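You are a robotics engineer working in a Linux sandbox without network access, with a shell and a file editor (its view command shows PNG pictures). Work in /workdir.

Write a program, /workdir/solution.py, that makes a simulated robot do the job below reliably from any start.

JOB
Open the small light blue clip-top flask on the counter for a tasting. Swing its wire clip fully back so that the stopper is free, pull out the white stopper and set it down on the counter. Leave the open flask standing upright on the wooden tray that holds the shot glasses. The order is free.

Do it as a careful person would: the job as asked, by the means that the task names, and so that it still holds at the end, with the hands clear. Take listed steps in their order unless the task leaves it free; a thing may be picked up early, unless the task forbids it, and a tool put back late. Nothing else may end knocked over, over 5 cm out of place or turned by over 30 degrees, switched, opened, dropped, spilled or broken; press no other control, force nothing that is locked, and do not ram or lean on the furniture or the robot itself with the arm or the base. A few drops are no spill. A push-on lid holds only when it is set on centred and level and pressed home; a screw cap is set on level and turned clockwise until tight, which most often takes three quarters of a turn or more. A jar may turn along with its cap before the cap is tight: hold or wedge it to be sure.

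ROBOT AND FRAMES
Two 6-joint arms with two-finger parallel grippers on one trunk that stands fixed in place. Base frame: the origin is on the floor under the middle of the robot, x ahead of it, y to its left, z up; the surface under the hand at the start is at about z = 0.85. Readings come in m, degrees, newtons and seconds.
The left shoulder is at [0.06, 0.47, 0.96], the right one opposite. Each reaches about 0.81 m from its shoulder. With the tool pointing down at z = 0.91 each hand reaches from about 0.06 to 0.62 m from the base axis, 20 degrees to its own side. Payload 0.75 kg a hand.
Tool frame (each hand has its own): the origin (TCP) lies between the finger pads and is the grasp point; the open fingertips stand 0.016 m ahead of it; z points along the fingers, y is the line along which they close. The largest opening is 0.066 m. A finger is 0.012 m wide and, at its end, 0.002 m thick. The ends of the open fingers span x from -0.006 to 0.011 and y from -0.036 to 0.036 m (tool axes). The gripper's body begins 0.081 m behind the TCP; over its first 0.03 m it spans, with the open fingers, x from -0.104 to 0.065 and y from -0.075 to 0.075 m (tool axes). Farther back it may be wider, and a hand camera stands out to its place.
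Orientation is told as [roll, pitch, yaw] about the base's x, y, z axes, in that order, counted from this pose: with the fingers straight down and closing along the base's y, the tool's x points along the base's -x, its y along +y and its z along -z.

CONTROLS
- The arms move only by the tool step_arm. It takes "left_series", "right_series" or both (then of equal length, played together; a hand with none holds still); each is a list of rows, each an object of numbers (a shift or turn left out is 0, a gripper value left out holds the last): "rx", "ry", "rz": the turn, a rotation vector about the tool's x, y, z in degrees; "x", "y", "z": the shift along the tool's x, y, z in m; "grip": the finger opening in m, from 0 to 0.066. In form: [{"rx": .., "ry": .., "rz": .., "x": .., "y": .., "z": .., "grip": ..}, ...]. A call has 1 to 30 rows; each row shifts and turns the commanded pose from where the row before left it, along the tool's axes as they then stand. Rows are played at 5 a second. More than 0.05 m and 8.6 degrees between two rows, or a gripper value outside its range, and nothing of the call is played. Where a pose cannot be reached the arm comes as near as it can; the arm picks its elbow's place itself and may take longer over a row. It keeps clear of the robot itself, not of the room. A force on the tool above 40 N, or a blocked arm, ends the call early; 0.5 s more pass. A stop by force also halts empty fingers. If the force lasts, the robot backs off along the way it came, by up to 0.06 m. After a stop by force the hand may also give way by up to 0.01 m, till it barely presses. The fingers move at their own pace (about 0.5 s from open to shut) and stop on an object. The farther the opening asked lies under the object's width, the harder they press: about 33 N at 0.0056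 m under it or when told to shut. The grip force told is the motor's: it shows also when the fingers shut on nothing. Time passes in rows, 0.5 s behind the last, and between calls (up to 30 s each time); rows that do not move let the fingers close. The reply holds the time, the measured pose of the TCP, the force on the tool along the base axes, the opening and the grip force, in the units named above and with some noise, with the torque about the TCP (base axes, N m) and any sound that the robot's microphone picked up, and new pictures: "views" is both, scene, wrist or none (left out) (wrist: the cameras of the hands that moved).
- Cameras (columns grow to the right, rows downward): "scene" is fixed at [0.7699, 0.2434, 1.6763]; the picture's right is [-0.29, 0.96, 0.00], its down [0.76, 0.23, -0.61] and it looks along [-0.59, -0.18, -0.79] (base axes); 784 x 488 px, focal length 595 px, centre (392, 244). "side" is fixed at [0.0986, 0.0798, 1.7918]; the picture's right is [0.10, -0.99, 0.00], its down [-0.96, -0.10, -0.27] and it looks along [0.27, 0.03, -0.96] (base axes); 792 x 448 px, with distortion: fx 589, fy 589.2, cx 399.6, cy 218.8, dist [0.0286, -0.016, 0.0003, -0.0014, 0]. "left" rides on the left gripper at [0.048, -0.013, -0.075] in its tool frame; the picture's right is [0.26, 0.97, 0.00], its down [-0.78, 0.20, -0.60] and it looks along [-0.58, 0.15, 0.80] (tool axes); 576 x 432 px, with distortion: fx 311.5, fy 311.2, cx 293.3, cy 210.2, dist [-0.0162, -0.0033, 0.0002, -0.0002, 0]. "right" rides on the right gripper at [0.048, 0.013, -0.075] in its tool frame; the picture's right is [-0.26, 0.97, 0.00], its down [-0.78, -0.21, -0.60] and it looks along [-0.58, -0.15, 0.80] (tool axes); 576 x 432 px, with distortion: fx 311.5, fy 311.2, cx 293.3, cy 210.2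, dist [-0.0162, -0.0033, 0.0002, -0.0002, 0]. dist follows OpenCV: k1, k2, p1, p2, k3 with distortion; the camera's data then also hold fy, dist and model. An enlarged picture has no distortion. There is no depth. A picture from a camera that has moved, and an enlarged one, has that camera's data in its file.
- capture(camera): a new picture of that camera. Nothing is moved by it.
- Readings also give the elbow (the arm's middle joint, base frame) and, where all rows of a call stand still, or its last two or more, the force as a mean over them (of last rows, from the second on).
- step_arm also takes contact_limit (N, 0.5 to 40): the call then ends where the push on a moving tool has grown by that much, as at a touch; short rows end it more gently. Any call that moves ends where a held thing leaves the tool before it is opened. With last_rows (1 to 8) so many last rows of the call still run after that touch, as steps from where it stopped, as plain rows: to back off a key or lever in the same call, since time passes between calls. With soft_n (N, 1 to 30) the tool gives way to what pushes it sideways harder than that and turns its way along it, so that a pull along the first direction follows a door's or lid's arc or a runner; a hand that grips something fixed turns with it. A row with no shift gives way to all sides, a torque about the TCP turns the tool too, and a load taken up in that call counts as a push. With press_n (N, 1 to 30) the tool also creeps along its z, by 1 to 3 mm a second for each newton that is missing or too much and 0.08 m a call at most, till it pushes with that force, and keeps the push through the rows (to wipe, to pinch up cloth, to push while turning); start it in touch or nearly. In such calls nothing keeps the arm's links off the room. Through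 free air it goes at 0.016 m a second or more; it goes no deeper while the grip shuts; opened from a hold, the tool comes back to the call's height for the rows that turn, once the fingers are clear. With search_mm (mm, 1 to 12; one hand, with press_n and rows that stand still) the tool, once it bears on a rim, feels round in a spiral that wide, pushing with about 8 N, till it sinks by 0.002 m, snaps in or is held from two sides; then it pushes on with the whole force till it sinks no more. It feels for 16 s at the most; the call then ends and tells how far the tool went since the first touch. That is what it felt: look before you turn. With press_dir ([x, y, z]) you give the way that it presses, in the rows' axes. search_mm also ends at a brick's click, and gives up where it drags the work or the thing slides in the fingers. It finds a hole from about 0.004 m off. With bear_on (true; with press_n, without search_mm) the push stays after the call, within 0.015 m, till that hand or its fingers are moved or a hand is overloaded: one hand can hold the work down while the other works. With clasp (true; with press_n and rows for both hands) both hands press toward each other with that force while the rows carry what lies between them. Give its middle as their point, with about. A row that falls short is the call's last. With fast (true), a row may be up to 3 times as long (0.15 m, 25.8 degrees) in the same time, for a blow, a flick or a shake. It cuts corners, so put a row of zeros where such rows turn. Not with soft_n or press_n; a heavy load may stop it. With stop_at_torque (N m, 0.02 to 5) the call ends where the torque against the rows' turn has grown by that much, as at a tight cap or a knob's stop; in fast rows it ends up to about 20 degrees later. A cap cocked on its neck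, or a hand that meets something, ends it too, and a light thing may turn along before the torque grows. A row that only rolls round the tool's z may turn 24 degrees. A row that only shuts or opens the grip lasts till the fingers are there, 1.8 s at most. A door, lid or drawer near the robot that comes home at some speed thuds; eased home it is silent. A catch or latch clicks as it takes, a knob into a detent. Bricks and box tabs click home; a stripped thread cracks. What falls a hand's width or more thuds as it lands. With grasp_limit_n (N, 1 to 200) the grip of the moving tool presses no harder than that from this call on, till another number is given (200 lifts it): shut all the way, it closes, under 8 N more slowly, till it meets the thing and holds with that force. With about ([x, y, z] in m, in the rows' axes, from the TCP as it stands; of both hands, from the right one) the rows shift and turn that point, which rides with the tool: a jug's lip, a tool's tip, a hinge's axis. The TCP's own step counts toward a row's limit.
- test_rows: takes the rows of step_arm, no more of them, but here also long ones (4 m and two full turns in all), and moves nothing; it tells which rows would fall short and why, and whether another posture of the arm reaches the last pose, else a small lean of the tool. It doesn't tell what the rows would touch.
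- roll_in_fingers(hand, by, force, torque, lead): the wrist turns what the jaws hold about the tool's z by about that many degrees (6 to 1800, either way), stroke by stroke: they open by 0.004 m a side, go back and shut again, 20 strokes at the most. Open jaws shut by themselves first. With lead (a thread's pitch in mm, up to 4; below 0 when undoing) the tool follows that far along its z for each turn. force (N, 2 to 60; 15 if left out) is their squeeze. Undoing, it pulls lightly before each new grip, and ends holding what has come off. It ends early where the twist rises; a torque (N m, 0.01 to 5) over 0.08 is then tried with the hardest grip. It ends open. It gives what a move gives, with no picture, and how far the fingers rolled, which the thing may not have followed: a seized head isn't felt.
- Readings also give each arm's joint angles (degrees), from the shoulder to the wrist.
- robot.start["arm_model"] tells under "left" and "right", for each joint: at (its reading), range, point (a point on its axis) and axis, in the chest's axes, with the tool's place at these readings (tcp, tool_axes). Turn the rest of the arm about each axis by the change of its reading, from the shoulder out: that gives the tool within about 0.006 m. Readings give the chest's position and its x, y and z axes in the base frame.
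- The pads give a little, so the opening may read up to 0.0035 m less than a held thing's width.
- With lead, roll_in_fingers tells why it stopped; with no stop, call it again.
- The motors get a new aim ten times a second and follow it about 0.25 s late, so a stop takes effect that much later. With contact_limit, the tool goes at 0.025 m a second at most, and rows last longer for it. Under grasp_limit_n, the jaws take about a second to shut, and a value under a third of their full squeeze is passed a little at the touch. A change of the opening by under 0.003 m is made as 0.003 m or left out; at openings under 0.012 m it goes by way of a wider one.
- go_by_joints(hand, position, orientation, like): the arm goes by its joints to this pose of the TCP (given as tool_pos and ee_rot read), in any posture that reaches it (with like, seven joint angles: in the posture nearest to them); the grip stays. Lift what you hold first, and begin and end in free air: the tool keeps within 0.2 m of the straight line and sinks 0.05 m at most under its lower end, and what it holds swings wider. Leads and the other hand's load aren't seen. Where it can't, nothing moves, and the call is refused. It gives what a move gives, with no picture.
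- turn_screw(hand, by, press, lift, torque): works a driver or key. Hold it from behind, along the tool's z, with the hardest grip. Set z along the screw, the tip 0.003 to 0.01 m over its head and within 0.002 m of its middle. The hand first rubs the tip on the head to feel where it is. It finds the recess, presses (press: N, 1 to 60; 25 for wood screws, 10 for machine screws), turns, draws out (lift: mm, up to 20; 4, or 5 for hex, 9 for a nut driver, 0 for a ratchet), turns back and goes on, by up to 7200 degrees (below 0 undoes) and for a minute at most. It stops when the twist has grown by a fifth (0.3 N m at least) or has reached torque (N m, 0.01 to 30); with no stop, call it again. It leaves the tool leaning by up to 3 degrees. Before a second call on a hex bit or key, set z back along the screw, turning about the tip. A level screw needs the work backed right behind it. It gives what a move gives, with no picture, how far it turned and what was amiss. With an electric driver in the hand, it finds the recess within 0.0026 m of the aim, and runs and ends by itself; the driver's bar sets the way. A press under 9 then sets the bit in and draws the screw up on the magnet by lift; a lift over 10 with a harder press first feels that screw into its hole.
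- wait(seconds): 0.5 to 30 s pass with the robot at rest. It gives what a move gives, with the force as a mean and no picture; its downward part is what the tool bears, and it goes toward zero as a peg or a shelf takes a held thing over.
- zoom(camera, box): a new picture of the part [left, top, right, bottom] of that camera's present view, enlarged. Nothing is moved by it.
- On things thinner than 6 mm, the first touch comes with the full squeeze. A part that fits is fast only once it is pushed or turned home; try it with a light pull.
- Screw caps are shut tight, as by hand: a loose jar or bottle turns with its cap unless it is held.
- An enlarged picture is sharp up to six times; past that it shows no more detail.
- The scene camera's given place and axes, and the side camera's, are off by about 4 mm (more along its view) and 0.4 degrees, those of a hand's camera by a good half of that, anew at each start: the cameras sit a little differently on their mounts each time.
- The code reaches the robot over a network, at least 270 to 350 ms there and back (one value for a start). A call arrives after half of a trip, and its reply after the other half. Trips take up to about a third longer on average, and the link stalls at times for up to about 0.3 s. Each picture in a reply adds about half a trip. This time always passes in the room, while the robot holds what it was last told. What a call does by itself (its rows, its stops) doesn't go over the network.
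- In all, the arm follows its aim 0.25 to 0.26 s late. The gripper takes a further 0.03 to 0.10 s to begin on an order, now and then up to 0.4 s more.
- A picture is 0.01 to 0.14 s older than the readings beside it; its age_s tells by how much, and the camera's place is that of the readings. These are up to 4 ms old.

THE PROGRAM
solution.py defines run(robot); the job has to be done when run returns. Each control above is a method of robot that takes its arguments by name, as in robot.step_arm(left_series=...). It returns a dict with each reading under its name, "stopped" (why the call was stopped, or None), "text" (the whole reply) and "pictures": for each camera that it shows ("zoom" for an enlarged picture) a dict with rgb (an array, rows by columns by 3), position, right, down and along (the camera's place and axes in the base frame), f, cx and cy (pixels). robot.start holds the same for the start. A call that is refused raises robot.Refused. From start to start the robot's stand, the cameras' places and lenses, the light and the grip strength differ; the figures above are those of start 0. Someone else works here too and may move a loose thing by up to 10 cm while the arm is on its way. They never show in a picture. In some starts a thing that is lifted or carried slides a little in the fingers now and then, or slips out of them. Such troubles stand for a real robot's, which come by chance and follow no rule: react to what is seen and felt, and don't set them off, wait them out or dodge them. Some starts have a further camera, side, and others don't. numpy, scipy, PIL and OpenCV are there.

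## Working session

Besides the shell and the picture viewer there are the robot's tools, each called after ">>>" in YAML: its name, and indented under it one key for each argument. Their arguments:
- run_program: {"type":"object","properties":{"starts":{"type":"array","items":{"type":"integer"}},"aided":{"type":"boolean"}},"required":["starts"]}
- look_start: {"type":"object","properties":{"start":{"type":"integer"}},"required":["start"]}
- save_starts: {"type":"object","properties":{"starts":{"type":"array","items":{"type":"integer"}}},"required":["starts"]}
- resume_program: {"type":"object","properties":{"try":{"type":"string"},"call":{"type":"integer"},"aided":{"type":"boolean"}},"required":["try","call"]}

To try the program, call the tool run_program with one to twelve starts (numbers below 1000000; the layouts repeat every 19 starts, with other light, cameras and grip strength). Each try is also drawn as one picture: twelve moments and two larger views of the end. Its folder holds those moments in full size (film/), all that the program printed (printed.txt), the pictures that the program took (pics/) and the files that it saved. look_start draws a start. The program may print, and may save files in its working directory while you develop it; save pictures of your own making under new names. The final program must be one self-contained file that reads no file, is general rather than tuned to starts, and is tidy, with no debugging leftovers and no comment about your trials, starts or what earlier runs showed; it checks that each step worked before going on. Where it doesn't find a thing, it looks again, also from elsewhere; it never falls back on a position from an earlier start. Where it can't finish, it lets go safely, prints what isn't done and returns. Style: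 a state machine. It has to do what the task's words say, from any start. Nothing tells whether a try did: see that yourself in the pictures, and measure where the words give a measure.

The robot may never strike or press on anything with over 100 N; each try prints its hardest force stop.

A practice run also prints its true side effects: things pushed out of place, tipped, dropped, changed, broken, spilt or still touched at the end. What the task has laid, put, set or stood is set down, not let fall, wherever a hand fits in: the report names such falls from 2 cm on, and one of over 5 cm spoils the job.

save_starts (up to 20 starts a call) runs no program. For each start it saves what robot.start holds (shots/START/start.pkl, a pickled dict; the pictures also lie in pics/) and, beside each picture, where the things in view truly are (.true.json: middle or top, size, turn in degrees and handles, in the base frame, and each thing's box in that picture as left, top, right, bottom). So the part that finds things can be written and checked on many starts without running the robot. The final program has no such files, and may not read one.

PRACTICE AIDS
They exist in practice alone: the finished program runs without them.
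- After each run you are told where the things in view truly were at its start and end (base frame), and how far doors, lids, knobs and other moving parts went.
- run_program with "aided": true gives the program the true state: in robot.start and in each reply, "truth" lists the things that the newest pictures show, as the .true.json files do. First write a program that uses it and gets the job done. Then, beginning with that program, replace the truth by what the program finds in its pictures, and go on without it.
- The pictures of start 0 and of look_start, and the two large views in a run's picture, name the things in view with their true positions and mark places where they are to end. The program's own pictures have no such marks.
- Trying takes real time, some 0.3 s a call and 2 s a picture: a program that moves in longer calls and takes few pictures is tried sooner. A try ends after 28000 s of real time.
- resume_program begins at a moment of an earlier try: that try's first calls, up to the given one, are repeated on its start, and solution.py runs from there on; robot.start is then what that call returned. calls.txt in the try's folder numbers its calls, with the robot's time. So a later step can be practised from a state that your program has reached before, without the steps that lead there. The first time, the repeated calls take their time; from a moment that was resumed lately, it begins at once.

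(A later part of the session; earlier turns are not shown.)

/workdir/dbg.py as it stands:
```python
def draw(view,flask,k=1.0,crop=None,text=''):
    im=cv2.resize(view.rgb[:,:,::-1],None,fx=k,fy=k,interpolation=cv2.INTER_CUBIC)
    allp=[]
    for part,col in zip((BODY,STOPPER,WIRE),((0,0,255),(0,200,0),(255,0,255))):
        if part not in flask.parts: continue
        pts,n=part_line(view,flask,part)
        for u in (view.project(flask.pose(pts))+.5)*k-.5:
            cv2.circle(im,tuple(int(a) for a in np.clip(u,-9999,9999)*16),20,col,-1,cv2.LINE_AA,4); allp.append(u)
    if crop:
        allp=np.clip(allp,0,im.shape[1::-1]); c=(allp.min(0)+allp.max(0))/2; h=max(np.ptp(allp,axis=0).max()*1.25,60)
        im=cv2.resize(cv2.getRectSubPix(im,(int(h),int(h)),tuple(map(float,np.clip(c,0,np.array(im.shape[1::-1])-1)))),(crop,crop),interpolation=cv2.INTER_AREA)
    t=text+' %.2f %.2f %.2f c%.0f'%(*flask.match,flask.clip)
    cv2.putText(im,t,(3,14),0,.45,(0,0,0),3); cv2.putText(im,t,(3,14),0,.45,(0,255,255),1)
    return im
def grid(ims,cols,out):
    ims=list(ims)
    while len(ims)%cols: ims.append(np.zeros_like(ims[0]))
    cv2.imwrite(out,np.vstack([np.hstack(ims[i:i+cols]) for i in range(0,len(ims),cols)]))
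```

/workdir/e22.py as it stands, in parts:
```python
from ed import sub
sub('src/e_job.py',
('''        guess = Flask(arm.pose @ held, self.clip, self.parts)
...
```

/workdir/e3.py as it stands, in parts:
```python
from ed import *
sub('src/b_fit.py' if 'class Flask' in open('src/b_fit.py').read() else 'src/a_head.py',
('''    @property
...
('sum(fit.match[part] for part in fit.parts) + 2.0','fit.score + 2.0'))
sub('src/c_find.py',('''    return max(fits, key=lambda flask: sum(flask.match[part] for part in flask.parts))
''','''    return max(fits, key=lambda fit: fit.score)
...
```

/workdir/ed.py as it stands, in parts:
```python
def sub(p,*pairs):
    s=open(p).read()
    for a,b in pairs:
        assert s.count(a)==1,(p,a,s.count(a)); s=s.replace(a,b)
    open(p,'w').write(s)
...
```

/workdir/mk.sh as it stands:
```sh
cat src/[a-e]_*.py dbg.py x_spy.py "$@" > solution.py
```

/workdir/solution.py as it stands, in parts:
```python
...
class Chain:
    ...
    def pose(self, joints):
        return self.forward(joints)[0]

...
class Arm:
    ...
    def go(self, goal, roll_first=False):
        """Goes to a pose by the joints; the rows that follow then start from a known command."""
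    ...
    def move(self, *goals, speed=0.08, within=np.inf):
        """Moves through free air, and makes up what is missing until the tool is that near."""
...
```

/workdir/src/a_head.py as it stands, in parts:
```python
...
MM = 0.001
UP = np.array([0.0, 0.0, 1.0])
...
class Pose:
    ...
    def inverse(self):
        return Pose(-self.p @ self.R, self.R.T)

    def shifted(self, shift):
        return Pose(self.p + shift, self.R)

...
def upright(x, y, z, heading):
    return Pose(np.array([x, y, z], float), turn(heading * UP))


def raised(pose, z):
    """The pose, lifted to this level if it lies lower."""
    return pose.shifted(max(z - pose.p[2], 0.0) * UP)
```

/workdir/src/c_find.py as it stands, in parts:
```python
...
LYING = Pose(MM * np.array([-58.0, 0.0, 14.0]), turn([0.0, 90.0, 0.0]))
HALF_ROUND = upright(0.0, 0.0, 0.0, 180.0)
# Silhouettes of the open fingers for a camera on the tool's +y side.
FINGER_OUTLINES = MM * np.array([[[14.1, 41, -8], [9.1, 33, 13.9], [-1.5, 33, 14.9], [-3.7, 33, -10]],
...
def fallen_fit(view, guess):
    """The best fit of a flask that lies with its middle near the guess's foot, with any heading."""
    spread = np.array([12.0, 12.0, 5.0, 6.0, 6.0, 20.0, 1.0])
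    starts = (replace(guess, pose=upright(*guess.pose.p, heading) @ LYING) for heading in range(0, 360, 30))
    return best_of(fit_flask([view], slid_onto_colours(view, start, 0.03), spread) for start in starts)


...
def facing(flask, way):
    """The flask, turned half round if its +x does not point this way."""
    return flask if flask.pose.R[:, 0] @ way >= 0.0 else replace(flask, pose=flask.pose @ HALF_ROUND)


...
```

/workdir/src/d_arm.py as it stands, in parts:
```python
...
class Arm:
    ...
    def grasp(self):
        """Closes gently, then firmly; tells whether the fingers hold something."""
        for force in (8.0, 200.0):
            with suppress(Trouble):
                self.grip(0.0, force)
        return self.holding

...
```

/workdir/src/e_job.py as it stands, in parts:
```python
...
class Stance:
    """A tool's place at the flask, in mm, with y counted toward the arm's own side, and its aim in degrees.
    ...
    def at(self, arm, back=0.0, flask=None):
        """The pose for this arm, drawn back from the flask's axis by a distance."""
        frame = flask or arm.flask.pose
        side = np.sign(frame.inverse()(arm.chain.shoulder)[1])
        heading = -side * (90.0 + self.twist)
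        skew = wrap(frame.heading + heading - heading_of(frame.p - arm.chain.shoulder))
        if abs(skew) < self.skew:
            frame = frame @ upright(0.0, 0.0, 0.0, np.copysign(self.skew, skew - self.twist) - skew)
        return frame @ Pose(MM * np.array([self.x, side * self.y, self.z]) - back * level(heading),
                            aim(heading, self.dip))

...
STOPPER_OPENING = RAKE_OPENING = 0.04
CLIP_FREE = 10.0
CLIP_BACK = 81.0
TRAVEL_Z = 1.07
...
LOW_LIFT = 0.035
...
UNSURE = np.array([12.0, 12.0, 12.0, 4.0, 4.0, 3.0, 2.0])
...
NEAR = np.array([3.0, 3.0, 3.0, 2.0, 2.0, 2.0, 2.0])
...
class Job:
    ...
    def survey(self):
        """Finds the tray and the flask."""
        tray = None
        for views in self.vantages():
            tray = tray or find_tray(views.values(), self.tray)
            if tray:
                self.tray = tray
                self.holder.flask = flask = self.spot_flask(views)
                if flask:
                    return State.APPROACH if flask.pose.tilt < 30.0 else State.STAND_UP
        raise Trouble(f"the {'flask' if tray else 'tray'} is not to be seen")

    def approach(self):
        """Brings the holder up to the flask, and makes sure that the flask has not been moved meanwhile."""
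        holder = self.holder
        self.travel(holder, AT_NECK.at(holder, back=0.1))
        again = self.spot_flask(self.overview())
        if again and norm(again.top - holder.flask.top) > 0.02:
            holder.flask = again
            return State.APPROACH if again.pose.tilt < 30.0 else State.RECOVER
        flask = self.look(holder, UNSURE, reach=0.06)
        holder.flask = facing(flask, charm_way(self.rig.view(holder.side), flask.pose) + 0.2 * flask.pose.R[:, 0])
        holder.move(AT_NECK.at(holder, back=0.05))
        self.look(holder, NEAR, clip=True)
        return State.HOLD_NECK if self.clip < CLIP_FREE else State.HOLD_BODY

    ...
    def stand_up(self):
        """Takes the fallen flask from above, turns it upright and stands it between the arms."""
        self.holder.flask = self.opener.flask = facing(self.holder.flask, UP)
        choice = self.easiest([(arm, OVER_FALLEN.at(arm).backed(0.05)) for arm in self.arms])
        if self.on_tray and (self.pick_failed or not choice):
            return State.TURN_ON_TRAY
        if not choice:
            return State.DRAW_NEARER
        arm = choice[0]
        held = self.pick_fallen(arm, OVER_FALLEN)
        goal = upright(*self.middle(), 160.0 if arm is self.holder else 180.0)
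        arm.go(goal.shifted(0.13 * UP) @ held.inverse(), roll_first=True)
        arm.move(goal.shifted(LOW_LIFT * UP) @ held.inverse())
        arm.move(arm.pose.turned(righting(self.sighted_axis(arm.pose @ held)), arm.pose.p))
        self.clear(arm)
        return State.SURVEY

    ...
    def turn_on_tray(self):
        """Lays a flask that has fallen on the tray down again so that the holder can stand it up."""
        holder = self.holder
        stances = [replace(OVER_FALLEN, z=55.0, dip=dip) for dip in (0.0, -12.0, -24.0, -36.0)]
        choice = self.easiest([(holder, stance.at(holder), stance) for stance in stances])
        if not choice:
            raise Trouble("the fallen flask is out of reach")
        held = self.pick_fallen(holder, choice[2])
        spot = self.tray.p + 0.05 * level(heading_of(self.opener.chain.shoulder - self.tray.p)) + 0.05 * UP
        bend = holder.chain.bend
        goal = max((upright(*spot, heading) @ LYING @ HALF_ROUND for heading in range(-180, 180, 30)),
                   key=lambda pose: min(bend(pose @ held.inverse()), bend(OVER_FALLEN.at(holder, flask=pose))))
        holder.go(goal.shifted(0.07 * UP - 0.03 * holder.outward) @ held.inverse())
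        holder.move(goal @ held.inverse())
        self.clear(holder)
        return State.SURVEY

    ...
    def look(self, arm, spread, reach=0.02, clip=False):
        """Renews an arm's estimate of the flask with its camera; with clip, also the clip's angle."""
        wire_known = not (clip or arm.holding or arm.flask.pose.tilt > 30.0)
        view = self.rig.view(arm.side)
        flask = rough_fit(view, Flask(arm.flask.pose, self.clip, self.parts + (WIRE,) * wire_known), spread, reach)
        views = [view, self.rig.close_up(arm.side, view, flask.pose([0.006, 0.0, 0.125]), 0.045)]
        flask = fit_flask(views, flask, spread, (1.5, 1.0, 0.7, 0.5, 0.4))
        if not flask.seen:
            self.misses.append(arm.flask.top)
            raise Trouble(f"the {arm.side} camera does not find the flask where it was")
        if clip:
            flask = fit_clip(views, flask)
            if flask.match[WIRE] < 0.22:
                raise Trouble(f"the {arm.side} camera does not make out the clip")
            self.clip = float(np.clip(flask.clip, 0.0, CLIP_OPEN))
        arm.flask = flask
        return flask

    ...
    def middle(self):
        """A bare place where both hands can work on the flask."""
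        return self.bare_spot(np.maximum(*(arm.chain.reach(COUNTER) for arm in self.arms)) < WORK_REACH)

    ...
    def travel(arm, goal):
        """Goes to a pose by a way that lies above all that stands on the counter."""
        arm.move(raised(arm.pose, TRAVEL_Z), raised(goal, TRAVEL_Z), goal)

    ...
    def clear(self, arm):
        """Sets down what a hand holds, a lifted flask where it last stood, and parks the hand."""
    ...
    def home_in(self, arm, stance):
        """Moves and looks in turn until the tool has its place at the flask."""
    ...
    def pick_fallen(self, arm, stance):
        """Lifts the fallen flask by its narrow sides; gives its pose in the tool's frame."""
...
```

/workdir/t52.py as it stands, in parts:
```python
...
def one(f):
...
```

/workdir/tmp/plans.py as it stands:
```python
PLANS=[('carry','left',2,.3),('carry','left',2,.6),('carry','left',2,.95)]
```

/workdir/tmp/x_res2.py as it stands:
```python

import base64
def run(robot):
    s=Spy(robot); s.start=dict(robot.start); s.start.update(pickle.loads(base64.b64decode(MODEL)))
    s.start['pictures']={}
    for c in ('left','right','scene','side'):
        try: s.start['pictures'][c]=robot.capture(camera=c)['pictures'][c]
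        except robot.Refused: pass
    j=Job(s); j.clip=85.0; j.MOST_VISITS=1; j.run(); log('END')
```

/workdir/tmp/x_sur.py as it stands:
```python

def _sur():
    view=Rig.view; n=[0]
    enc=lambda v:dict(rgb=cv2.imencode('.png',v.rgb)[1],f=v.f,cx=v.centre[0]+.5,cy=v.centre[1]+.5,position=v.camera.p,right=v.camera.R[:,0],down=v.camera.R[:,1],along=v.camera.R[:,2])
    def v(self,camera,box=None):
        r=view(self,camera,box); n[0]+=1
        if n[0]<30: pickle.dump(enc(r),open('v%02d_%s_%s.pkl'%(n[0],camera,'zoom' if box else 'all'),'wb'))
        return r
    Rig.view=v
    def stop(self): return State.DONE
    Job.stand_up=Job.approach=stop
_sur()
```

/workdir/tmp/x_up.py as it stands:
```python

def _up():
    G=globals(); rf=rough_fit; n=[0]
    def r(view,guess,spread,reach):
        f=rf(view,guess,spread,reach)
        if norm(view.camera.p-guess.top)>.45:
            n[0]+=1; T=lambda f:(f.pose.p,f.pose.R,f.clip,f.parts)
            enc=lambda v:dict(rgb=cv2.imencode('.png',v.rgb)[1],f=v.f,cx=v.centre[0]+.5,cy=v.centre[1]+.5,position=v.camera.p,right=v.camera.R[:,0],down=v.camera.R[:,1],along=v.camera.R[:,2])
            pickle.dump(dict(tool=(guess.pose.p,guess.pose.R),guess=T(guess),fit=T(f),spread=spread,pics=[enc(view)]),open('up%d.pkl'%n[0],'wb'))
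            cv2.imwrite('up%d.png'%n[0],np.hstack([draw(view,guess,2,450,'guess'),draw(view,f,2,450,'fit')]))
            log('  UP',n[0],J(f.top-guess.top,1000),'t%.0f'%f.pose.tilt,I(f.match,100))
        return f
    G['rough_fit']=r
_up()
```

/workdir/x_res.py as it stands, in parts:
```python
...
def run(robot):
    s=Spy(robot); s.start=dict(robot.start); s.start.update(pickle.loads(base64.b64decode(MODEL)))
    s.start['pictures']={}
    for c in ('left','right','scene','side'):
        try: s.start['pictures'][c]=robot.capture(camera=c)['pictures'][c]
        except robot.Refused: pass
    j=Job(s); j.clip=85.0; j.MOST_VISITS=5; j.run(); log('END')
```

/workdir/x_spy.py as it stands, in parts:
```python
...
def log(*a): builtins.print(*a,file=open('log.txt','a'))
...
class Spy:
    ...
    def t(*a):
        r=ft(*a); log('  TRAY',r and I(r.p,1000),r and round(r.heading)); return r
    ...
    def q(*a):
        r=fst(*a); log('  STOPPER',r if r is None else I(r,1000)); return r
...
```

View /workdir/tmp/m.png

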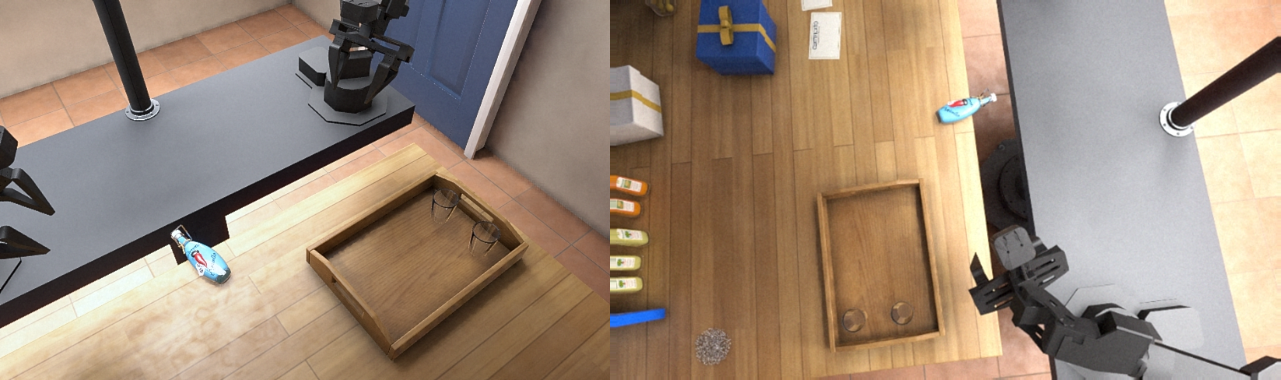

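```bash
cd /workdir && cat > e23.py <<'EOF'
from ed import sub
sub('src/a_head.py',
('''def raised(pose, z):''','''def rolled_toward(pose, way):
    """The pose turned by whole quarters about its z, so that its x points most nearly this way."""
    return max((pose @ upright(0.0, 0.0, 0.0, roll) for roll in range(0, 360, 90)), key=lambda one: one.R[:, 0] @ way)


def raised(pose, z):'''))
sub('src/c_find.py',
('''HALF_ROUND = upright(0.0, 0.0, 0.0, 180.0)
''','''ON_EDGE = LYING.shifted(10.0 * MM * UP) @ upright(0.0, 0.0, 0.0, 90.0)
HALF_ROUND = upright(0.0, 0.0, 0.0, 180.0)
'''),
('''    """The best fit of a flask that lies with its middle near the guess's foot, with any heading."""''',
 '''    """The best fit of a flask that lies, flat or on edge, with its middle near the guess's foot."""'''),
('''    starts = (replace(guess, pose=upright(*guess.pose.p, heading) @ LYING) for heading in range(0, 360, 30))
''','''    starts = (replace(guess, pose=upright(*guess.pose.p, heading) @ lying)
              for heading in range(0, 360, 30) for lying in (LYING, ON_EDGE))
'''))
sub('src/e_job.py',
('''        """The pose for this arm, drawn back from the flask's axis by a distance."""
        frame = flask or arm.flask.pose
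''','''        """The pose for this arm, drawn back from the flask's axis by a distance; x is up at a fallen flask."""
        frame = flask or arm.flask.pose
        if frame.tilt > FALLEN_TILT:
            frame = rolled_toward(frame, UP)
'''),
('''CLIP_FREE = 10.0
''','''FALLEN_TILT = 30.0
CLIP_FREE = 10.0
'''),
('''State.APPROACH if flask.pose.tilt < 30.0''','''State.APPROACH if flask.pose.tilt < FALLEN_TILT'''),
('''State.APPROACH if again.pose.tilt < 30.0''','''State.APPROACH if again.pose.tilt < FALLEN_TILT'''),
('''arm.flask.pose.tilt > 30.0''','''arm.flask.pose.tilt > FALLEN_TILT'''),
('''        self.holder.flask = self.opener.flask = facing(self.holder.flask, UP)
''','''        self.opener.flask = self.holder.flask
'''),
('''        goal = upright(*self.middle(), 160.0 if arm is self.holder else 180.0)
        arm.go(goal.shifted(0.13 * UP) @ held.inverse(), roll_first=True)
        arm.move(goal.shifted(LOW_LIFT * UP) @ held.inverse())
''','''        standing = upright(*self.middle(), 160.0 if arm is self.holder else 180.0)
        goal = max((pose @ held.inverse() for pose in (standing, standing @ HALF_ROUND)),
                   key=lambda tool: tool.R[:, 2] @ (tool.p - arm.chain.shoulder))
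        arm.go(goal.shifted(0.13 * UP), roll_first=True)
        arm.move(goal.shifted(LOW_LIFT * UP))
'''),
('''        held = self.pick_fallen(holder, choice[2])
''','''        held = rolled_toward(self.pick_fallen(holder, choice[2]), [0.0, 0.0, -1.0])
'''))
EOF
python3 e23.py && cat src/[a-e]_*.py > solution.py && python3 lint.py; sed 's/    def stop(self).*//; s/    Job.stand_up=Job.approach=stop//; s/n\[0\]<30/n[0]<5/' tmp/x_sur.py > tmp/x_sur2.py;  sed 's/j.MOST_VISITS=5/j.MOST_VISITS=6/' x_res.py > tmp/x_res2.py; sh mk.sh tmp/x_up.py tmp/x_sur2.py tmp/x_res2.py tmp/model.py
```

```text
(no output)
```

>>> resume_program:
  try: "052_start80"
  call: 470
  aided: true

```text
start 80: the program ran to its end; ended at 1227 s after 323 calls; force stops 0; side effects: none; picture: runs/056_start80/film.png
truly, at the start (base frame, m): wire clip middle [0.49, -0.01, 0.988], turned to 0.0 degrees (shut 0.0, open 85.0); blue clip top flask middle [0.486, -0.01, 0.92], turned -90.0 degrees; wooden tray middle [0.53, 0.25, 0.881], turned -90.0 degrees; bottle stopper middle [0.49, -0.01, 0.991], turned -90.0 degrees; shot glass middle [0.49, 0.36, 0.889], turned -90.0 degrees; shot glass middle [0.59, 0.36, 0.889], turned -90.0 degrees
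truly, at the end (base frame, m): wire clip middle [0.453, 0.168, 0.975], turned to 85.0 degrees (shut 0.0, open 85.0); blue clip top flask middle [0.473, 0.171, 0.929], turned -80.0 degrees; wooden tray middle [0.535, 0.262, 0.881], turned -88.0 degrees; shot glass middle [0.491, 0.37, 0.889], turned -88.0 degrees; bottle stopper middle [0.424, -0.035, 0.858], turned -88.0 degrees; shot glass middle [0.591, 0.373, 0.889], turned -88.0 degrees; certificate card middle [0.63, -0.31, 0.85], its own corners [[0.599, -0.243, 0.85], [0.586, -0.369, 0.85], [0.661, -0.377, 0.85], [0.674, -0.251, 0.85]], 100% lying open
truly, parts that move: wire clip turns from 0 (shut) to 85 (open) degrees: 0 at the start, 0 to 85 on the way, 85 at the end; base unit door turns from 0 (shut) to 108 (open) degrees: 0 at the start, 0 to 0 on the way, 0 at the end; top base unit drawer slides from 0 (shut) to 475 (open) mm: 0 at the start, 0 to 0 on the way, 0 at the end; second base unit drawer slides from 0 (shut) to 475 (open) mm: 0 at the start, 0 to 0 on the way, 0 at the end; third base unit drawer slides from 0 (shut) to 475 (open) mm: 0 at the start, 0 to 0 on the way, 0 at the end
```

```bash
cd /workdir && grep -E "^STATE|TROUBLE|FLASK|UP " runs/056_start80/log.txt | cut -c1-110 | tr '\n' ';' | sed 's/STATE //g; s/ call / /g'; echo; grep -m2 " f\[" runs/056_start80/log.txt | cut -c1-170;  grep -B2 -A2 "UP [13]" runs/056_start80/log.txt | cut -c1-170
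```

```text
survey 0;  FLASK ('484 -36 874', -1, 't95', '76 40 15');stand_up 6;draw_nearer 6;survey 38;  FLASK ('376 -259 862', 168, 't86', '70 41 7');stand_up 44;  UP 1 [-22.5 15.3 -21.1] t4 43 57 6;  UP 2 [-4.3 -6.6 -22.1] t6 31 83 11;survey 100;  FLASK ('426 -41 850', -148, 't0', '20 79 22');approach 106;  FLASK ('426 -41 850', -148, 't0', '20 80 23');hold_body 117;present 130;swing_clip 194;carry 215;steady_flask 240;pull_stopper 260;lay_stopper 288;leave_flask 309;
10 t730 R6 [532 -105 922] j(84 57 39 -82) F[-15 -8 2] w65.5 g0.0 | f[551 -56 867] y-107 t90 c51.1 s[619 -77 864] 90 
13 t733 R2 [533 -104 923] j(84 58 39 -83) F[-6 -4 4] w39.4 g0.1 | f[551 -56 867] y-107 t90 c51.1 s[619 -77 864] 90 
74 t838 GO right 425 -52 1061 j 67 22 0 86 -78 63 102 
75 t841 R8 [424 -50 954] j(93 -86 61 119) F[1 1 3] w47.0 g33.0 | f[423 -40 962] y-73 t1 c51.0 s[425 -40 1034] 1 
  UP 1 [-22.5 15.3 -21.1] t4 43 57 6
  UP 2 [-4.3 -6.6 -22.1] t6 31 83 11
78 t845 R2 [423 -51 951] j(93 -86 61 118) F[-6 -16 0] w47.0 g32.9 | f[422 -40 959] y-73 t1 c51.0 s[424 -39 1030] 1 
```

```bash
cd /workdir && cat > tmp/x_edge.py <<'EOF'

def run(robot):
    s=Spy(robot); j=Job(s); j.survey(); a=j.opener; a.flask=j.holder.flask
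    st=Stance(1.0,5.0,88.0,dip=18.0)
    j.travel(a,st.at(a,back=.09)); j.look(a,UNSURE,reach=.06); a.move(st.at(a,back=.03)); j.look(a,NEAR); j.home_in(a,st)
    held=a.pose.inverse()@a.flask.pose; a.grasp(); a.move(a.pose.shifted(.12*UP))
    goal=min((upright(.42,-.16,.85,-60)@ON_EDGE@q@held.inverse() for q in (upright(0,0,0,0),HALF_ROUND)),key=lambda t:t.R[2,2])
    a.go(goal.shifted(.12*UP)); a.move(goal.shifted(.025*UP)); j.clear(a); log('LAID')
    j.MOST_VISITS=5; j.run(); log('END')
EOF
sh mk.sh tmp/x_up.py tmp/x_edge.py
```

```text
(no output)
```

>>> run_program:
  starts: [2,5]
  aided: true

```text
start 2: the program ran to its end; ended at 611 s after 359 calls; force stops 0; side effects: none; picture: runs/057_start2/film.png
truly, at the start (base frame, m): wire clip middle [0.44, -0.06, 0.988], turned to 0.0 degrees (shut 0.0, open 85.0); blue clip top flask middle [0.436, -0.06, 0.92], turned -90.0 degrees; wooden tray middle [0.48, 0.2, 0.881], turned -90.0 degrees; bottle stopper middle [0.44, -0.06, 0.991], turned -90.0 degrees; shot glass middle [0.44, 0.31, 0.889], turned -90.0 degrees; certificate card middle [0.58, -0.36, 0.85], its own corners [[0.549, -0.293, 0.85], [0.536, -0.419, 0.85], [0.611, -0.427, 0.85], [0.624, -0.301, 0.85]], 100% lying open; shot glass middle [0.54, 0.31, 0.889], turned -90.0 degrees
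truly, at the end (base frame, m): wire clip middle [0.426, 0.143, 0.975], turned to 85.0 degrees (shut 0.0, open 85.0); blue clip top flask middle [0.446, 0.142, 0.929], turned -94.0 degrees; wooden tray middle [0.48, 0.2, 0.881], turned -90.0 degrees; shot glass middle [0.44, 0.31, 0.889], turned -90.0 degrees; shot glass middle [0.54, 0.31, 0.889], turned -90.0 degrees; bottle stopper middle [0.409, -0.037, 0.858], turned -100.0 degrees; certificate card middle [0.58, -0.36, 0.85], its own corners [[0.549, -0.293, 0.85], [0.536, -0.419, 0.85], [0.611, -0.427, 0.85], [0.624, -0.301, 0.85]], 100% lying open
truly, parts that move: wire clip turns from 0 (shut) to 85 (open) degrees: 0 at the start, 0 to 85 on the way, 85 at the end

start 5: the program ran to its end; ended at 593 s after 366 calls; force stops 0; side effects: none; picture: runs/057_start5/film.png
truly, at the start (base frame, m): wire clip middle [0.44, -0.06, 0.988], turned to 0.0 degrees (shut 0.0, open 85.0); blue clip top flask middle [0.436, -0.06, 0.92], turned -90.0 degrees; wooden tray middle [0.48, 0.2, 0.881], turned -90.0 degrees; bottle stopper middle [0.44, -0.06, 0.991], turned -90.0 degrees; kitchen scale tare button middle [0.554, -0.805, 0.869], slid to -0.0 (shut 0.0, open 0.002); shot glass middle [0.44, 0.31, 0.889], turned -90.0 degrees; ceramic tasting cup middle [0.58, -0.6, 0.879], turned -90.0 degrees; kitchen scale middle [0.64, -0.75, 0.859], turned -90.0 degrees; shot glass middle [0.54, 0.31, 0.889], turned -90.0 degrees; funnel middle [0.58, -0.96, 0.912], turned -60.0 degrees; certificate card middle [0.6, -0.5, 0.85], its own corners [[0.558, -0.439, 0.85], [0.566, -0.566, 0.85], [0.642, -0.561, 0.85], [0.633, -0.434, 0.85]], 100% lying open
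truly, at the end (base frame, m): wire clip middle [0.472, 0.13, 0.975], turned to 85.0 degrees (shut 0.0, open 85.0); blue clip top flask middle [0.451, 0.128, 0.929], turned 94.0 degrees; wooden tray middle [0.48, 0.2, 0.881], turned -90.0 degrees; shot glass middle [0.44, 0.31, 0.889], turned -90.0 degrees; shot glass middle [0.54, 0.31, 0.889], turned -90.0 degrees; bottle stopper middle [0.41, -0.042, 0.858], turned 87.0 degrees; certificate card middle [0.58, -0.36, 0.85], its own corners [[0.549, -0.293, 0.85], [0.535, -0.419, 0.85], [0.611, -0.427, 0.85], [0.624, -0.301, 0.85]], 100% lying open; top base unit drawer middle [0.479, -0.405, 0.735], slid to 0.0 (shut 0.0, open 0.475)
truly, parts that move: wire clip turns from 0 (shut) to 85 (open) degrees: 0 at the start, 0 to 85 on the way, 85 at the end; kitchen scale tare button slides from 0 (shut) to 2 (open) mm: -0 at the start, -0 to -0 on the way, -0 at the end; top base unit drawer slides from 0 (shut) to 475 (open) mm: 0 at the start, 0 to 0 on the way, 0 at the end; second base unit drawer slides from 0 (shut) to 475 (open) mm: 0 at the start, 0 to 0 on the way, 0 at the end; base unit door turns from 0 (shut) to 108 (open) degrees: 0 at the start, 0 to 0 on the way, 0 at the end
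```

```bash
cd /workdir && for s in 2 5; do grep -E "^STATE|TROUBLE|FLASK|UP " runs/057_start$s/log.txt | cut -c1-110 | tr '\n' ';' | sed 's/STATE //g; s/ call / /g'; echo; grep -B8 "LAID" runs/057_start$s/log.txt | cut -c1-150 | sed -n '1p;3p;4p;6p';  grep -B1 -A2 "UP 1" runs/057_start$s/log.txt | cut -c1-150; done
```

```text
survey 0;  FLASK ('439 -67 850', 180, 't0', '36 75 39');survey 41;  FLASK ('408 -108 869', 16, 't85', '56 49 23');stand_up 47;draw_nearer 47;survey 81;  FLASK ('323 -190 871', 55, 't86', '65 42 17');stand_up 87;  UP 1 [-29.2 0.6 -2.5] t4 22 65 10;  UP 2 [-17.6 14.0 18.1] t7 28 79 11;survey 152;  FLASK ('395 -62 850', 153, 't0', '27 75 39');approach 158;  FLASK ('395 -62 850', 154, 't0', '26 76 40');hold_neck 169;present 179;release_catch 185;hold_body 215;swing_clip 233;carry 261;steady_flask 286;pull_stopper 303;lay_stopper 328;leave_flask 349;
34 t69 R2 [436 -185 885] j(87 18 66 82) F[5 1 14] w31.9 g25.2 | f[427 -173 874] y26 t91 c0.0 s[464 -235 874] 91 
36 t72 R5 [438 -185 884] j(87 18 65 81) F[15 7 2] w31.7 g24.0 | f[429 -173 873] y-12 t97 c-0.0 s[465 -234 865] 97 
37 t74 R2 [438 -184 884] j(87 18 65 82) F[14 6 1] w39.8 g0.2 | f[434 -169 871] y19 t91 c0.0 s[457 -236 871] 91 
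39 t78 R2 [440 -189 903] j(86 18 68 82) F[2 2 -8] w65.8 g0.0 | f[435 -168 871] y21 t88 c0.0 s[455 -236 875] 88 
129 t231 R8 [407 -54 953] j(103 95 54 -124) F[2 2 3] w36.0 g26.5 | f[392 -45 957] y-124 t4 c0.0 s[394 -42 1029] 4 
  UP 1 [-29.2 0.6 -2.5] t4 22 65 10
  UP 2 [-17.6 14.0 18.1] t7 28 79 11
132 t236 R2 [407 -55 950] j(103 93 53 -122) F[-1 -3 -12] w36.0 g27.5 | f[392 -46 953] y-125 t6 c0.0 s[394 -40 1025] 6 
survey 0;  FLASK ('445 -62 850', -179, 't0', '39 77 48');survey 36;  FLASK ('413 -97 863', -131, 't88', '82 65 46');stand_up 42;  UP 1 [-3.4 1.8 11.6] t2 42 61 15;  UP 2 [0.4 1.8 -0.3] t4 22 77 4;survey 103;  FLASK ('404 -51 850', 63, 't0', '30 74 39');approach 109;  FLASK ('393 -37 850', 66, 't0', '60 68 30');hold_neck 120;present 130;release_catch 177;hold_body 211;swing_clip 236;carry 261;steady_flask 285;pull_stopper 302;lay_stopper 334;leave_flask 356;
29 t64 R2 [436 -187 885] j(87 20 66 81) F[7 0 11] w25.5 g32.9 | f[424 -166 875] y27 t90 c0.0 s[459 -228 874] 90 
31 t67 R5 [436 -187 884] j(88 20 65 80) F[-2 -1 -4] w25.5 g33.1 | f[425 -166 875] y-3 t93 c0.0 s[460 -228 871] 93 
32 t68 R2 [436 -187 884] j(88 20 65 80) F[3 0 -3] w33.6 g0.0 | f[429 -166 872] y4 t97 c0.0 s[460 -230 865] 97 
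34 t72 R2 [439 -193 904] j(87 20 68 81) F[0 -1 -8] w65.5 g0.0 | f[435 -158 871] y28 t86 c0.0 s[461 -225 878] 86 
81 t148 R7 [401 -62 953] j(97 -84 63 119) F[1 4 3] w31.8 g30.5 | f[404 -51 955] y153 t4 c-0.0 s[404 -58 1026] 4 
  UP 1 [-3.4 1.8 11.6] t2 42 61 15
  UP 2 [0.4 1.8 -0.3] t4 22 77 4
84 t153 R2 [400 -61 951] j(97 -83 63 119) F[4 13 -6] w31.8 g30.5 | f[403 -51 952] y153 t4 c-0.0 s[404 -59 1024] 4 
```

```bash
cd /workdir && cp -r src src_v8 && echo "PLANS=[('carry','left',1,.6),('carry','left',1,.75),('carry','left',1,.9)]" > tmp/plans.py && sh mk.sh tmp/x_up.py x_drop.py tmp/plans.py && cat > states.sh <<'EOF'
for d in runs/$1_start*; do echo -n "${d#runs/}: "; grep -E "^STATE|TROUBLE|MISHAP|NO SIDE|None" $d/log.txt | cut -c1-100 | tr '\n' ';' | sed 's/STATE //g; s/ call / /g'; echo; done
EOF
```

```text
(no output)
```

>>> run_program:
  starts: [20,23,26,28,42,45,47,22]
  aided: true

```text
start 20: the program ran to its end; ended at 697 s after 403 calls; force stops 0; side effects: none; picture: runs/058_start20/film.png
truly, at the start (base frame, m): wire clip middle [0.49, -0.01, 0.988], turned to 0.0 degrees (shut 0.0, open 85.0); blue clip top flask middle [0.486, -0.01, 0.92], turned -90.0 degrees; wooden tray middle [0.53, 0.25, 0.881], turned -90.0 degrees; bottle stopper middle [0.49, -0.01, 0.991], turned -90.0 degrees; shot glass middle [0.49, 0.36, 0.889], turned -90.0 degrees; shot glass middle [0.59, 0.36, 0.889], turned -90.0 degrees
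truly, at the end (base frame, m): wire clip middle [0.459, 0.156, 0.975], turned to 85.0 degrees (shut 0.0, open 85.0); blue clip top flask middle [0.478, 0.162, 0.929], turned -74.0 degrees; wooden tray middle [0.53, 0.25, 0.881], turned -90.0 degrees; shot glass middle [0.49, 0.36, 0.889], turned -90.0 degrees; bottle stopper middle [0.439, -0.052, 0.858], turned -80.0 degrees; shot glass middle [0.59, 0.36, 0.889], turned -90.0 degrees; certificate card middle [0.63, -0.31, 0.85], its own corners [[0.599, -0.243, 0.85], [0.586, -0.369, 0.85], [0.661, -0.377, 0.85], [0.674, -0.251, 0.85]], 100% lying open
truly, parts that move: wire clip turns from 0 (shut) to 85 (open) degrees: 0 at the start, 0 to 85 on the way, 85 at the end; top base unit drawer slides from 0 (shut) to 475 (open) mm: 0 at the start, 0 to 0 on the way, 0 at the end

start 23: the program ran to its end; ended at 448 s after 258 calls; force stops 0; side effects: flask blue tipped; picture: runs/058_start23/film.png
truly, at the start (base frame, m): wire clip middle [0.49, -0.01, 0.988], turned to 0.0 degrees (shut 0.0, open 85.0); blue clip top flask middle [0.486, -0.01, 0.92], turned -90.0 degrees; wooden tray middle [0.53, 0.25, 0.881], turned -90.0 degrees; bottle stopper middle [0.49, -0.01, 0.991], turned -90.0 degrees; kitchen scale tare button middle [0.604, -0.755, 0.869], slid to -0.0 (shut 0.0, open 0.002); ceramic tasting cup middle [0.63, -0.55, 0.879], turned -90.0 degrees; shot glass middle [0.49, 0.36, 0.889], turned -90.0 degrees; funnel middle [0.63, -0.91, 0.912], turned -60.0 degrees; kitchen scale middle [0.69, -0.7, 0.859], turned -90.0 degrees
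truly, at the end (base frame, m): wire clip middle [0.291, -0.069, 0.866], turned to 5.9 degrees (shut 0.0, open 85.0); blue clip top flask middle [0.345, -0.028, 0.864], turned -53.0 degrees; wooden tray middle [0.53, 0.25, 0.881], turned -90.0 degrees; shot glass middle [0.49, 0.36, 0.889], turned -90.0 degrees; bottle stopper middle [0.289, -0.072, 0.868], turned -53.0 degrees; shot glass middle [0.59, 0.36, 0.889], turned -90.0 degrees; certificate card middle [0.63, -0.31, 0.85], its own corners [[0.599, -0.243, 0.85], [0.586, -0.369, 0.85], [0.661, -0.377, 0.85], [0.674, -0.251, 0.85]], 100% lying open
truly, parts that move: wire clip turns from 0 (shut) to 85 (open) degrees: 0 at the start, 0 to 85 on the way, 5.9 at the end; kitchen scale tare button slides from 0 (shut) to 2 (open) mm: -0 at the start, -0 to -0 on the way, -0 at the end
Not finished (OpenCV(4.12.0) /io/opencv/modules/imgproc/src/imgwarp.cpp:1703: error: (-215:Assertion failed) !_map1.empty() in function 'remap'
): the stopper is not out; the stopper is not seen on the counter; the open flask is not left standing on the tray

start 26: the program ran to its end; ended at 609 s after 366 calls; force stops 0; side effects: none; picture: runs/058_start26/film.png
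truly, at the start (base frame, m): wire clip middle [0.49, -0.01, 0.988], turned to 0.0 degrees (shut 0.0, open 85.0); blue clip top flask middle [0.486, -0.01, 0.92], turned -90.0 degrees; wooden tray middle [0.53, 0.25, 0.881], turned -90.0 degrees; bottle stopper middle [0.49, -0.01, 0.991], turned -90.0 degrees; shot glass middle [0.49, 0.36, 0.889], turned -90.0 degrees; shot glass middle [0.59, 0.36, 0.889], turned -90.0 degrees
truly, at the end (base frame, m): wire clip middle [0.451, 0.147, 0.975], turned to 85.0 degrees (shut 0.0, open 85.0); blue clip top flask middle [0.47, 0.153, 0.929], turned -73.0 degrees; wooden tray middle [0.53, 0.25, 0.881], turned -90.0 degrees; shot glass middle [0.49, 0.36, 0.889], turned -90.0 degrees; bottle stopper middle [0.425, -0.039, 0.858], turned -80.0 degrees; shot glass middle [0.59, 0.36, 0.889], turned -90.0 degrees; certificate card middle [0.63, -0.31, 0.85], its own corners [[0.599, -0.243, 0.85], [0.585, -0.369, 0.85], [0.661, -0.377, 0.85], [0.674, -0.251, 0.85]], 100% lying open; top base unit drawer middle [0.529, -0.355, 0.735], slid to 0.0 (shut 0.0, open 0.475)
truly, parts that move: wire clip turns from 0 (shut) to 85 (open) degrees: 0 at the start, 0 to 85 on the way, 85 at the end; top base unit drawer slides from 0 (shut) to 475 (open) mm: 0 at the start, 0 to 0 on the way, 0 at the end; second base unit drawer slides from 0 (shut) to 475 (open) mm: 0 at the start, 0 to 0 on the way, 0 at the end

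start 28: the program ran to its end; ended at 672 s after 379 calls; force stops 0; side effects: none; picture: runs/058_start28/film.png
truly, at the start (base frame, m): wire clip middle [0.49, -0.01, 0.988], turned to 0.0 degrees (shut 0.0, open 85.0); blue clip top flask middle [0.486, -0.01, 0.92], turned -90.0 degrees; wooden tray middle [0.53, 0.25, 0.881], turned -90.0 degrees; bottle stopper middle [0.49, -0.01, 0.991], turned -90.0 degrees; shot glass middle [0.49, 0.36, 0.889], turned -90.0 degrees; shot glass middle [0.59, 0.36, 0.889], turned -90.0 degrees
truly, at the end (base frame, m): wire clip middle [0.446, 0.156, 0.975], turned to 84.8 degrees (shut 0.0, open 85.0); blue clip top flask middle [0.463, 0.167, 0.929], turned -59.0 degrees; wooden tray middle [0.53, 0.25, 0.881], turned -90.0 degrees; shot glass middle [0.49, 0.36, 0.889], turned -90.0 degrees; bottle stopper middle [0.418, -0.039, 0.858], turned -63.0 degrees; shot glass middle [0.59, 0.36, 0.889], turned -90.0 degrees; certificate card middle [0.63, -0.31, 0.85], its own corners [[0.599, -0.243, 0.85], [0.585, -0.369, 0.85], [0.661, -0.377, 0.85], [0.674, -0.251, 0.85]], 100% lying open; top base unit drawer middle [0.529, -0.355, 0.735], slid to 0.0 (shut 0.0, open 0.475)
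truly, parts that move: wire clip turns from 0 (shut) to 85 (open) degrees: 0 at the start, 0 to 85 on the way, 84.8 at the end; top base unit drawer slides from 0 (shut) to 475 (open) mm: 0 at the start, 0 to 0 on the way, 0 at the end; second base unit drawer slides from 0 (shut) to 475 (open) mm: 0 at the start, 0 to 0 on the way, 0 at the end; third base unit drawer slides from 0 (shut) to 475 (open) mm: 0 at the start, 0 to 0 on the way, 0 at the end

start 42: the program ran to its end; ended at 675 s after 425 calls; force stops 0; side effects: none; picture: runs/058_start42/film.png
truly, at the start (base frame, m): wire clip middle [0.49, -0.01, 0.988], turned to 0.0 degrees (shut 0.0, open 85.0); blue clip top flask middle [0.486, -0.01, 0.92], turned -90.0 degrees; wooden tray middle [0.53, 0.25, 0.881], turned -90.0 degrees; bottle stopper middle [0.49, -0.01, 0.991], turned -90.0 degrees; shot glass middle [0.49, 0.36, 0.889], turned -90.0 degrees
truly, at the end (base frame, m): wire clip middle [0.449, 0.139, 0.976], turned to 83.1 degrees (shut 0.0, open 85.0); blue clip top flask middle [0.466, 0.149, 0.929], turned -61.0 degrees; wooden tray middle [0.53, 0.25, 0.881], turned -90.0 degrees; shot glass middle [0.49, 0.36, 0.889], turned -90.0 degrees; bottle stopper middle [0.422, -0.039, 0.858], turned -68.0 degrees; shot glass middle [0.59, 0.36, 0.889], turned -90.0 degrees; certificate card middle [0.63, -0.31, 0.85], its own corners [[0.599, -0.243, 0.85], [0.585, -0.369, 0.85], [0.661, -0.377, 0.85], [0.674, -0.251, 0.85]], 100% lying open
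truly, parts that move: wire clip turns from 0 (shut) to 85 (open) degrees: 0 at the start, 0 to 85 on the way, 83.1 at the end; top base unit drawer slides from 0 (shut) to 475 (open) mm: 0 at the start, 0 to 0 on the way, 0 at the end

start 45: the program ran to its end; ended at 708 s after 413 calls; force stops 0; side effects: none; picture: runs/058_start45/film.png
truly, at the start (base frame, m): wire clip middle [0.49, -0.01, 0.988], turned to 0.0 degrees (shut 0.0, open 85.0); blue clip top flask middle [0.486, -0.01, 0.92], turned -90.0 degrees; wooden tray middle [0.53, 0.25, 0.881], turned -90.0 degrees; bottle stopper middle [0.49, -0.01, 0.991], turned -90.0 degrees; shot glass middle [0.49, 0.36, 0.889], turned -90.0 degrees; shot glass middle [0.59, 0.36, 0.889], turned -90.0 degrees
truly, at the end (base frame, m): wire clip middle [0.464, 0.151, 0.976], turned to 81.7 degrees (shut 0.0, open 85.0); blue clip top flask middle [0.482, 0.16, 0.929], turned -65.0 degrees; wooden tray middle [0.53, 0.25, 0.881], turned -90.0 degrees; shot glass middle [0.49, 0.36, 0.889], turned -90.0 degrees; bottle stopper middle [0.427, -0.04, 0.858], turned -68.0 degrees; shot glass middle [0.59, 0.36, 0.889], turned -90.0 degrees; certificate card middle [0.63, -0.31, 0.85], its own corners [[0.599, -0.243, 0.85], [0.586, -0.369, 0.85], [0.661, -0.377, 0.85], [0.674, -0.251, 0.85]], 100% lying open
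truly, parts that move: wire clip turns from 0 (shut) to 85 (open) degrees: 0 at the start, 0 to 85 on the way, 81.7 at the end; top base unit drawer slides from 0 (shut) to 475 (open) mm: 0 at the start, 0 to 0 on the way, 0 at the end

start 47: the program ran to its end; ended at 278 s after 151 calls; force stops 0; side effects: flask blue tipped; picture: runs/058_start47/film.png
truly, at the start (base frame, m): wire clip middle [0.49, -0.01, 0.988], turned to 0.0 degrees (shut 0.0, open 85.0); blue clip top flask middle [0.486, -0.01, 0.92], turned -90.0 degrees; wooden tray middle [0.53, 0.25, 0.881], turned -90.0 degrees; bottle stopper middle [0.49, -0.01, 0.991], turned -90.0 degrees; shot glass middle [0.49, 0.36, 0.889], turned -90.0 degrees; kitchen scale tare button middle [0.604, -0.755, 0.869], slid to -0.0 (shut 0.0, open 0.002); ceramic tasting cup middle [0.63, -0.55, 0.879], turned -90.0 degrees; shot glass middle [0.59, 0.36, 0.889], turned -90.0 degrees; funnel middle [0.63, -0.91, 0.912], turned -60.0 degrees; kitchen scale middle [0.69, -0.7, 0.859], turned -90.0 degrees
truly, at the end (base frame, m): wire clip middle [0.45, 0.099, 0.919], turned to -0.0 degrees (shut 0.0, open 85.0); blue clip top flask middle [0.44, 0.037, 0.894], turned -17.0 degrees; wooden tray middle [0.53, 0.25, 0.881], turned -90.0 degrees; bottle stopper middle [0.45, 0.103, 0.921], turned -17.0 degrees; shot glass middle [0.49, 0.36, 0.889], turned -90.0 degrees; shot glass middle [0.59, 0.36, 0.889], turned -90.0 degrees; certificate card middle [0.63, -0.31, 0.85], its own corners [[0.599, -0.243, 0.85], [0.586, -0.369, 0.85], [0.661, -0.377, 0.85], [0.674, -0.251, 0.85]], 100% lying open
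truly, parts that move: wire clip turns from 0 (shut) to 85 (open) degrees: 0 at the start, 0 to 0 on the way, -0 at the end; kitchen scale tare button slides from 0 (shut) to 2 (open) mm: -0 at the start, -0 to -0 on the way, -0 at the end
Not finished (the left camera does not find the flask where it was): the clip is not swung back; the stopper is not out; the stopper is not seen on the counter; the open flask is not left standing on the tray

start 22: the program ran to its end; ended at 513 s after 278 calls; force stops 0; side effects: flask blue tipped; picture: runs/058_start22/film.png
truly, at the start (base frame, m): wire clip middle [0.39, -0.06, 0.988], turned to 0.0 degrees (shut 0.0, open 85.0); blue clip top flask middle [0.386, -0.06, 0.92], turned -90.0 degrees; wooden tray middle [0.43, 0.2, 0.881], turned -90.0 degrees; bottle stopper middle [0.39, -0.06, 0.991], turned -90.0 degrees; shot glass middle [0.39, 0.31, 0.889], turned -90.0 degrees; shot glass middle [0.49, 0.31, 0.889], turned -90.0 degrees
truly, at the end (base frame, m): wire clip middle [0.313, -0.055, 0.866], turned to 6.0 degrees (shut 0.0, open 85.0); blue clip top flask middle [0.381, -0.054, 0.864], turned -89.0 degrees; wooden tray middle [0.43, 0.2, 0.881], turned -90.0 degrees; shot glass middle [0.39, 0.31, 0.889], turned -90.0 degrees; shot glass middle [0.49, 0.31, 0.889], turned -90.0 degrees; bottle stopper middle [0.309, -0.056, 0.868], turned -89.0 degrees; certificate card middle [0.53, -0.36, 0.85], its own corners [[0.499, -0.293, 0.85], [0.486, -0.419, 0.85], [0.561, -0.427, 0.85], [0.574, -0.301, 0.85]], 100% lying open; certificate card middle [0.55, -0.5, 0.85], its own corners [[0.508, -0.439, 0.85], [0.517, -0.566, 0.85], [0.592, -0.561, 0.85], [0.583, -0.434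, 0.85]], 100% lying open
truly, parts that move: wire clip turns from 0 (shut) to 85 (open) degrees: 0 at the start, 0 to 85 on the way, 6 at the end
Not finished (OpenCV(4.12.0) /io/opencv/modules/imgproc/src/imgwarp.cpp:1703: error: (-215:Assertion failed) !_map1.empty() in function 'remap'
): the stopper is not out; the stopper is not seen on the counter; the open flask is not left standing on the tray
```

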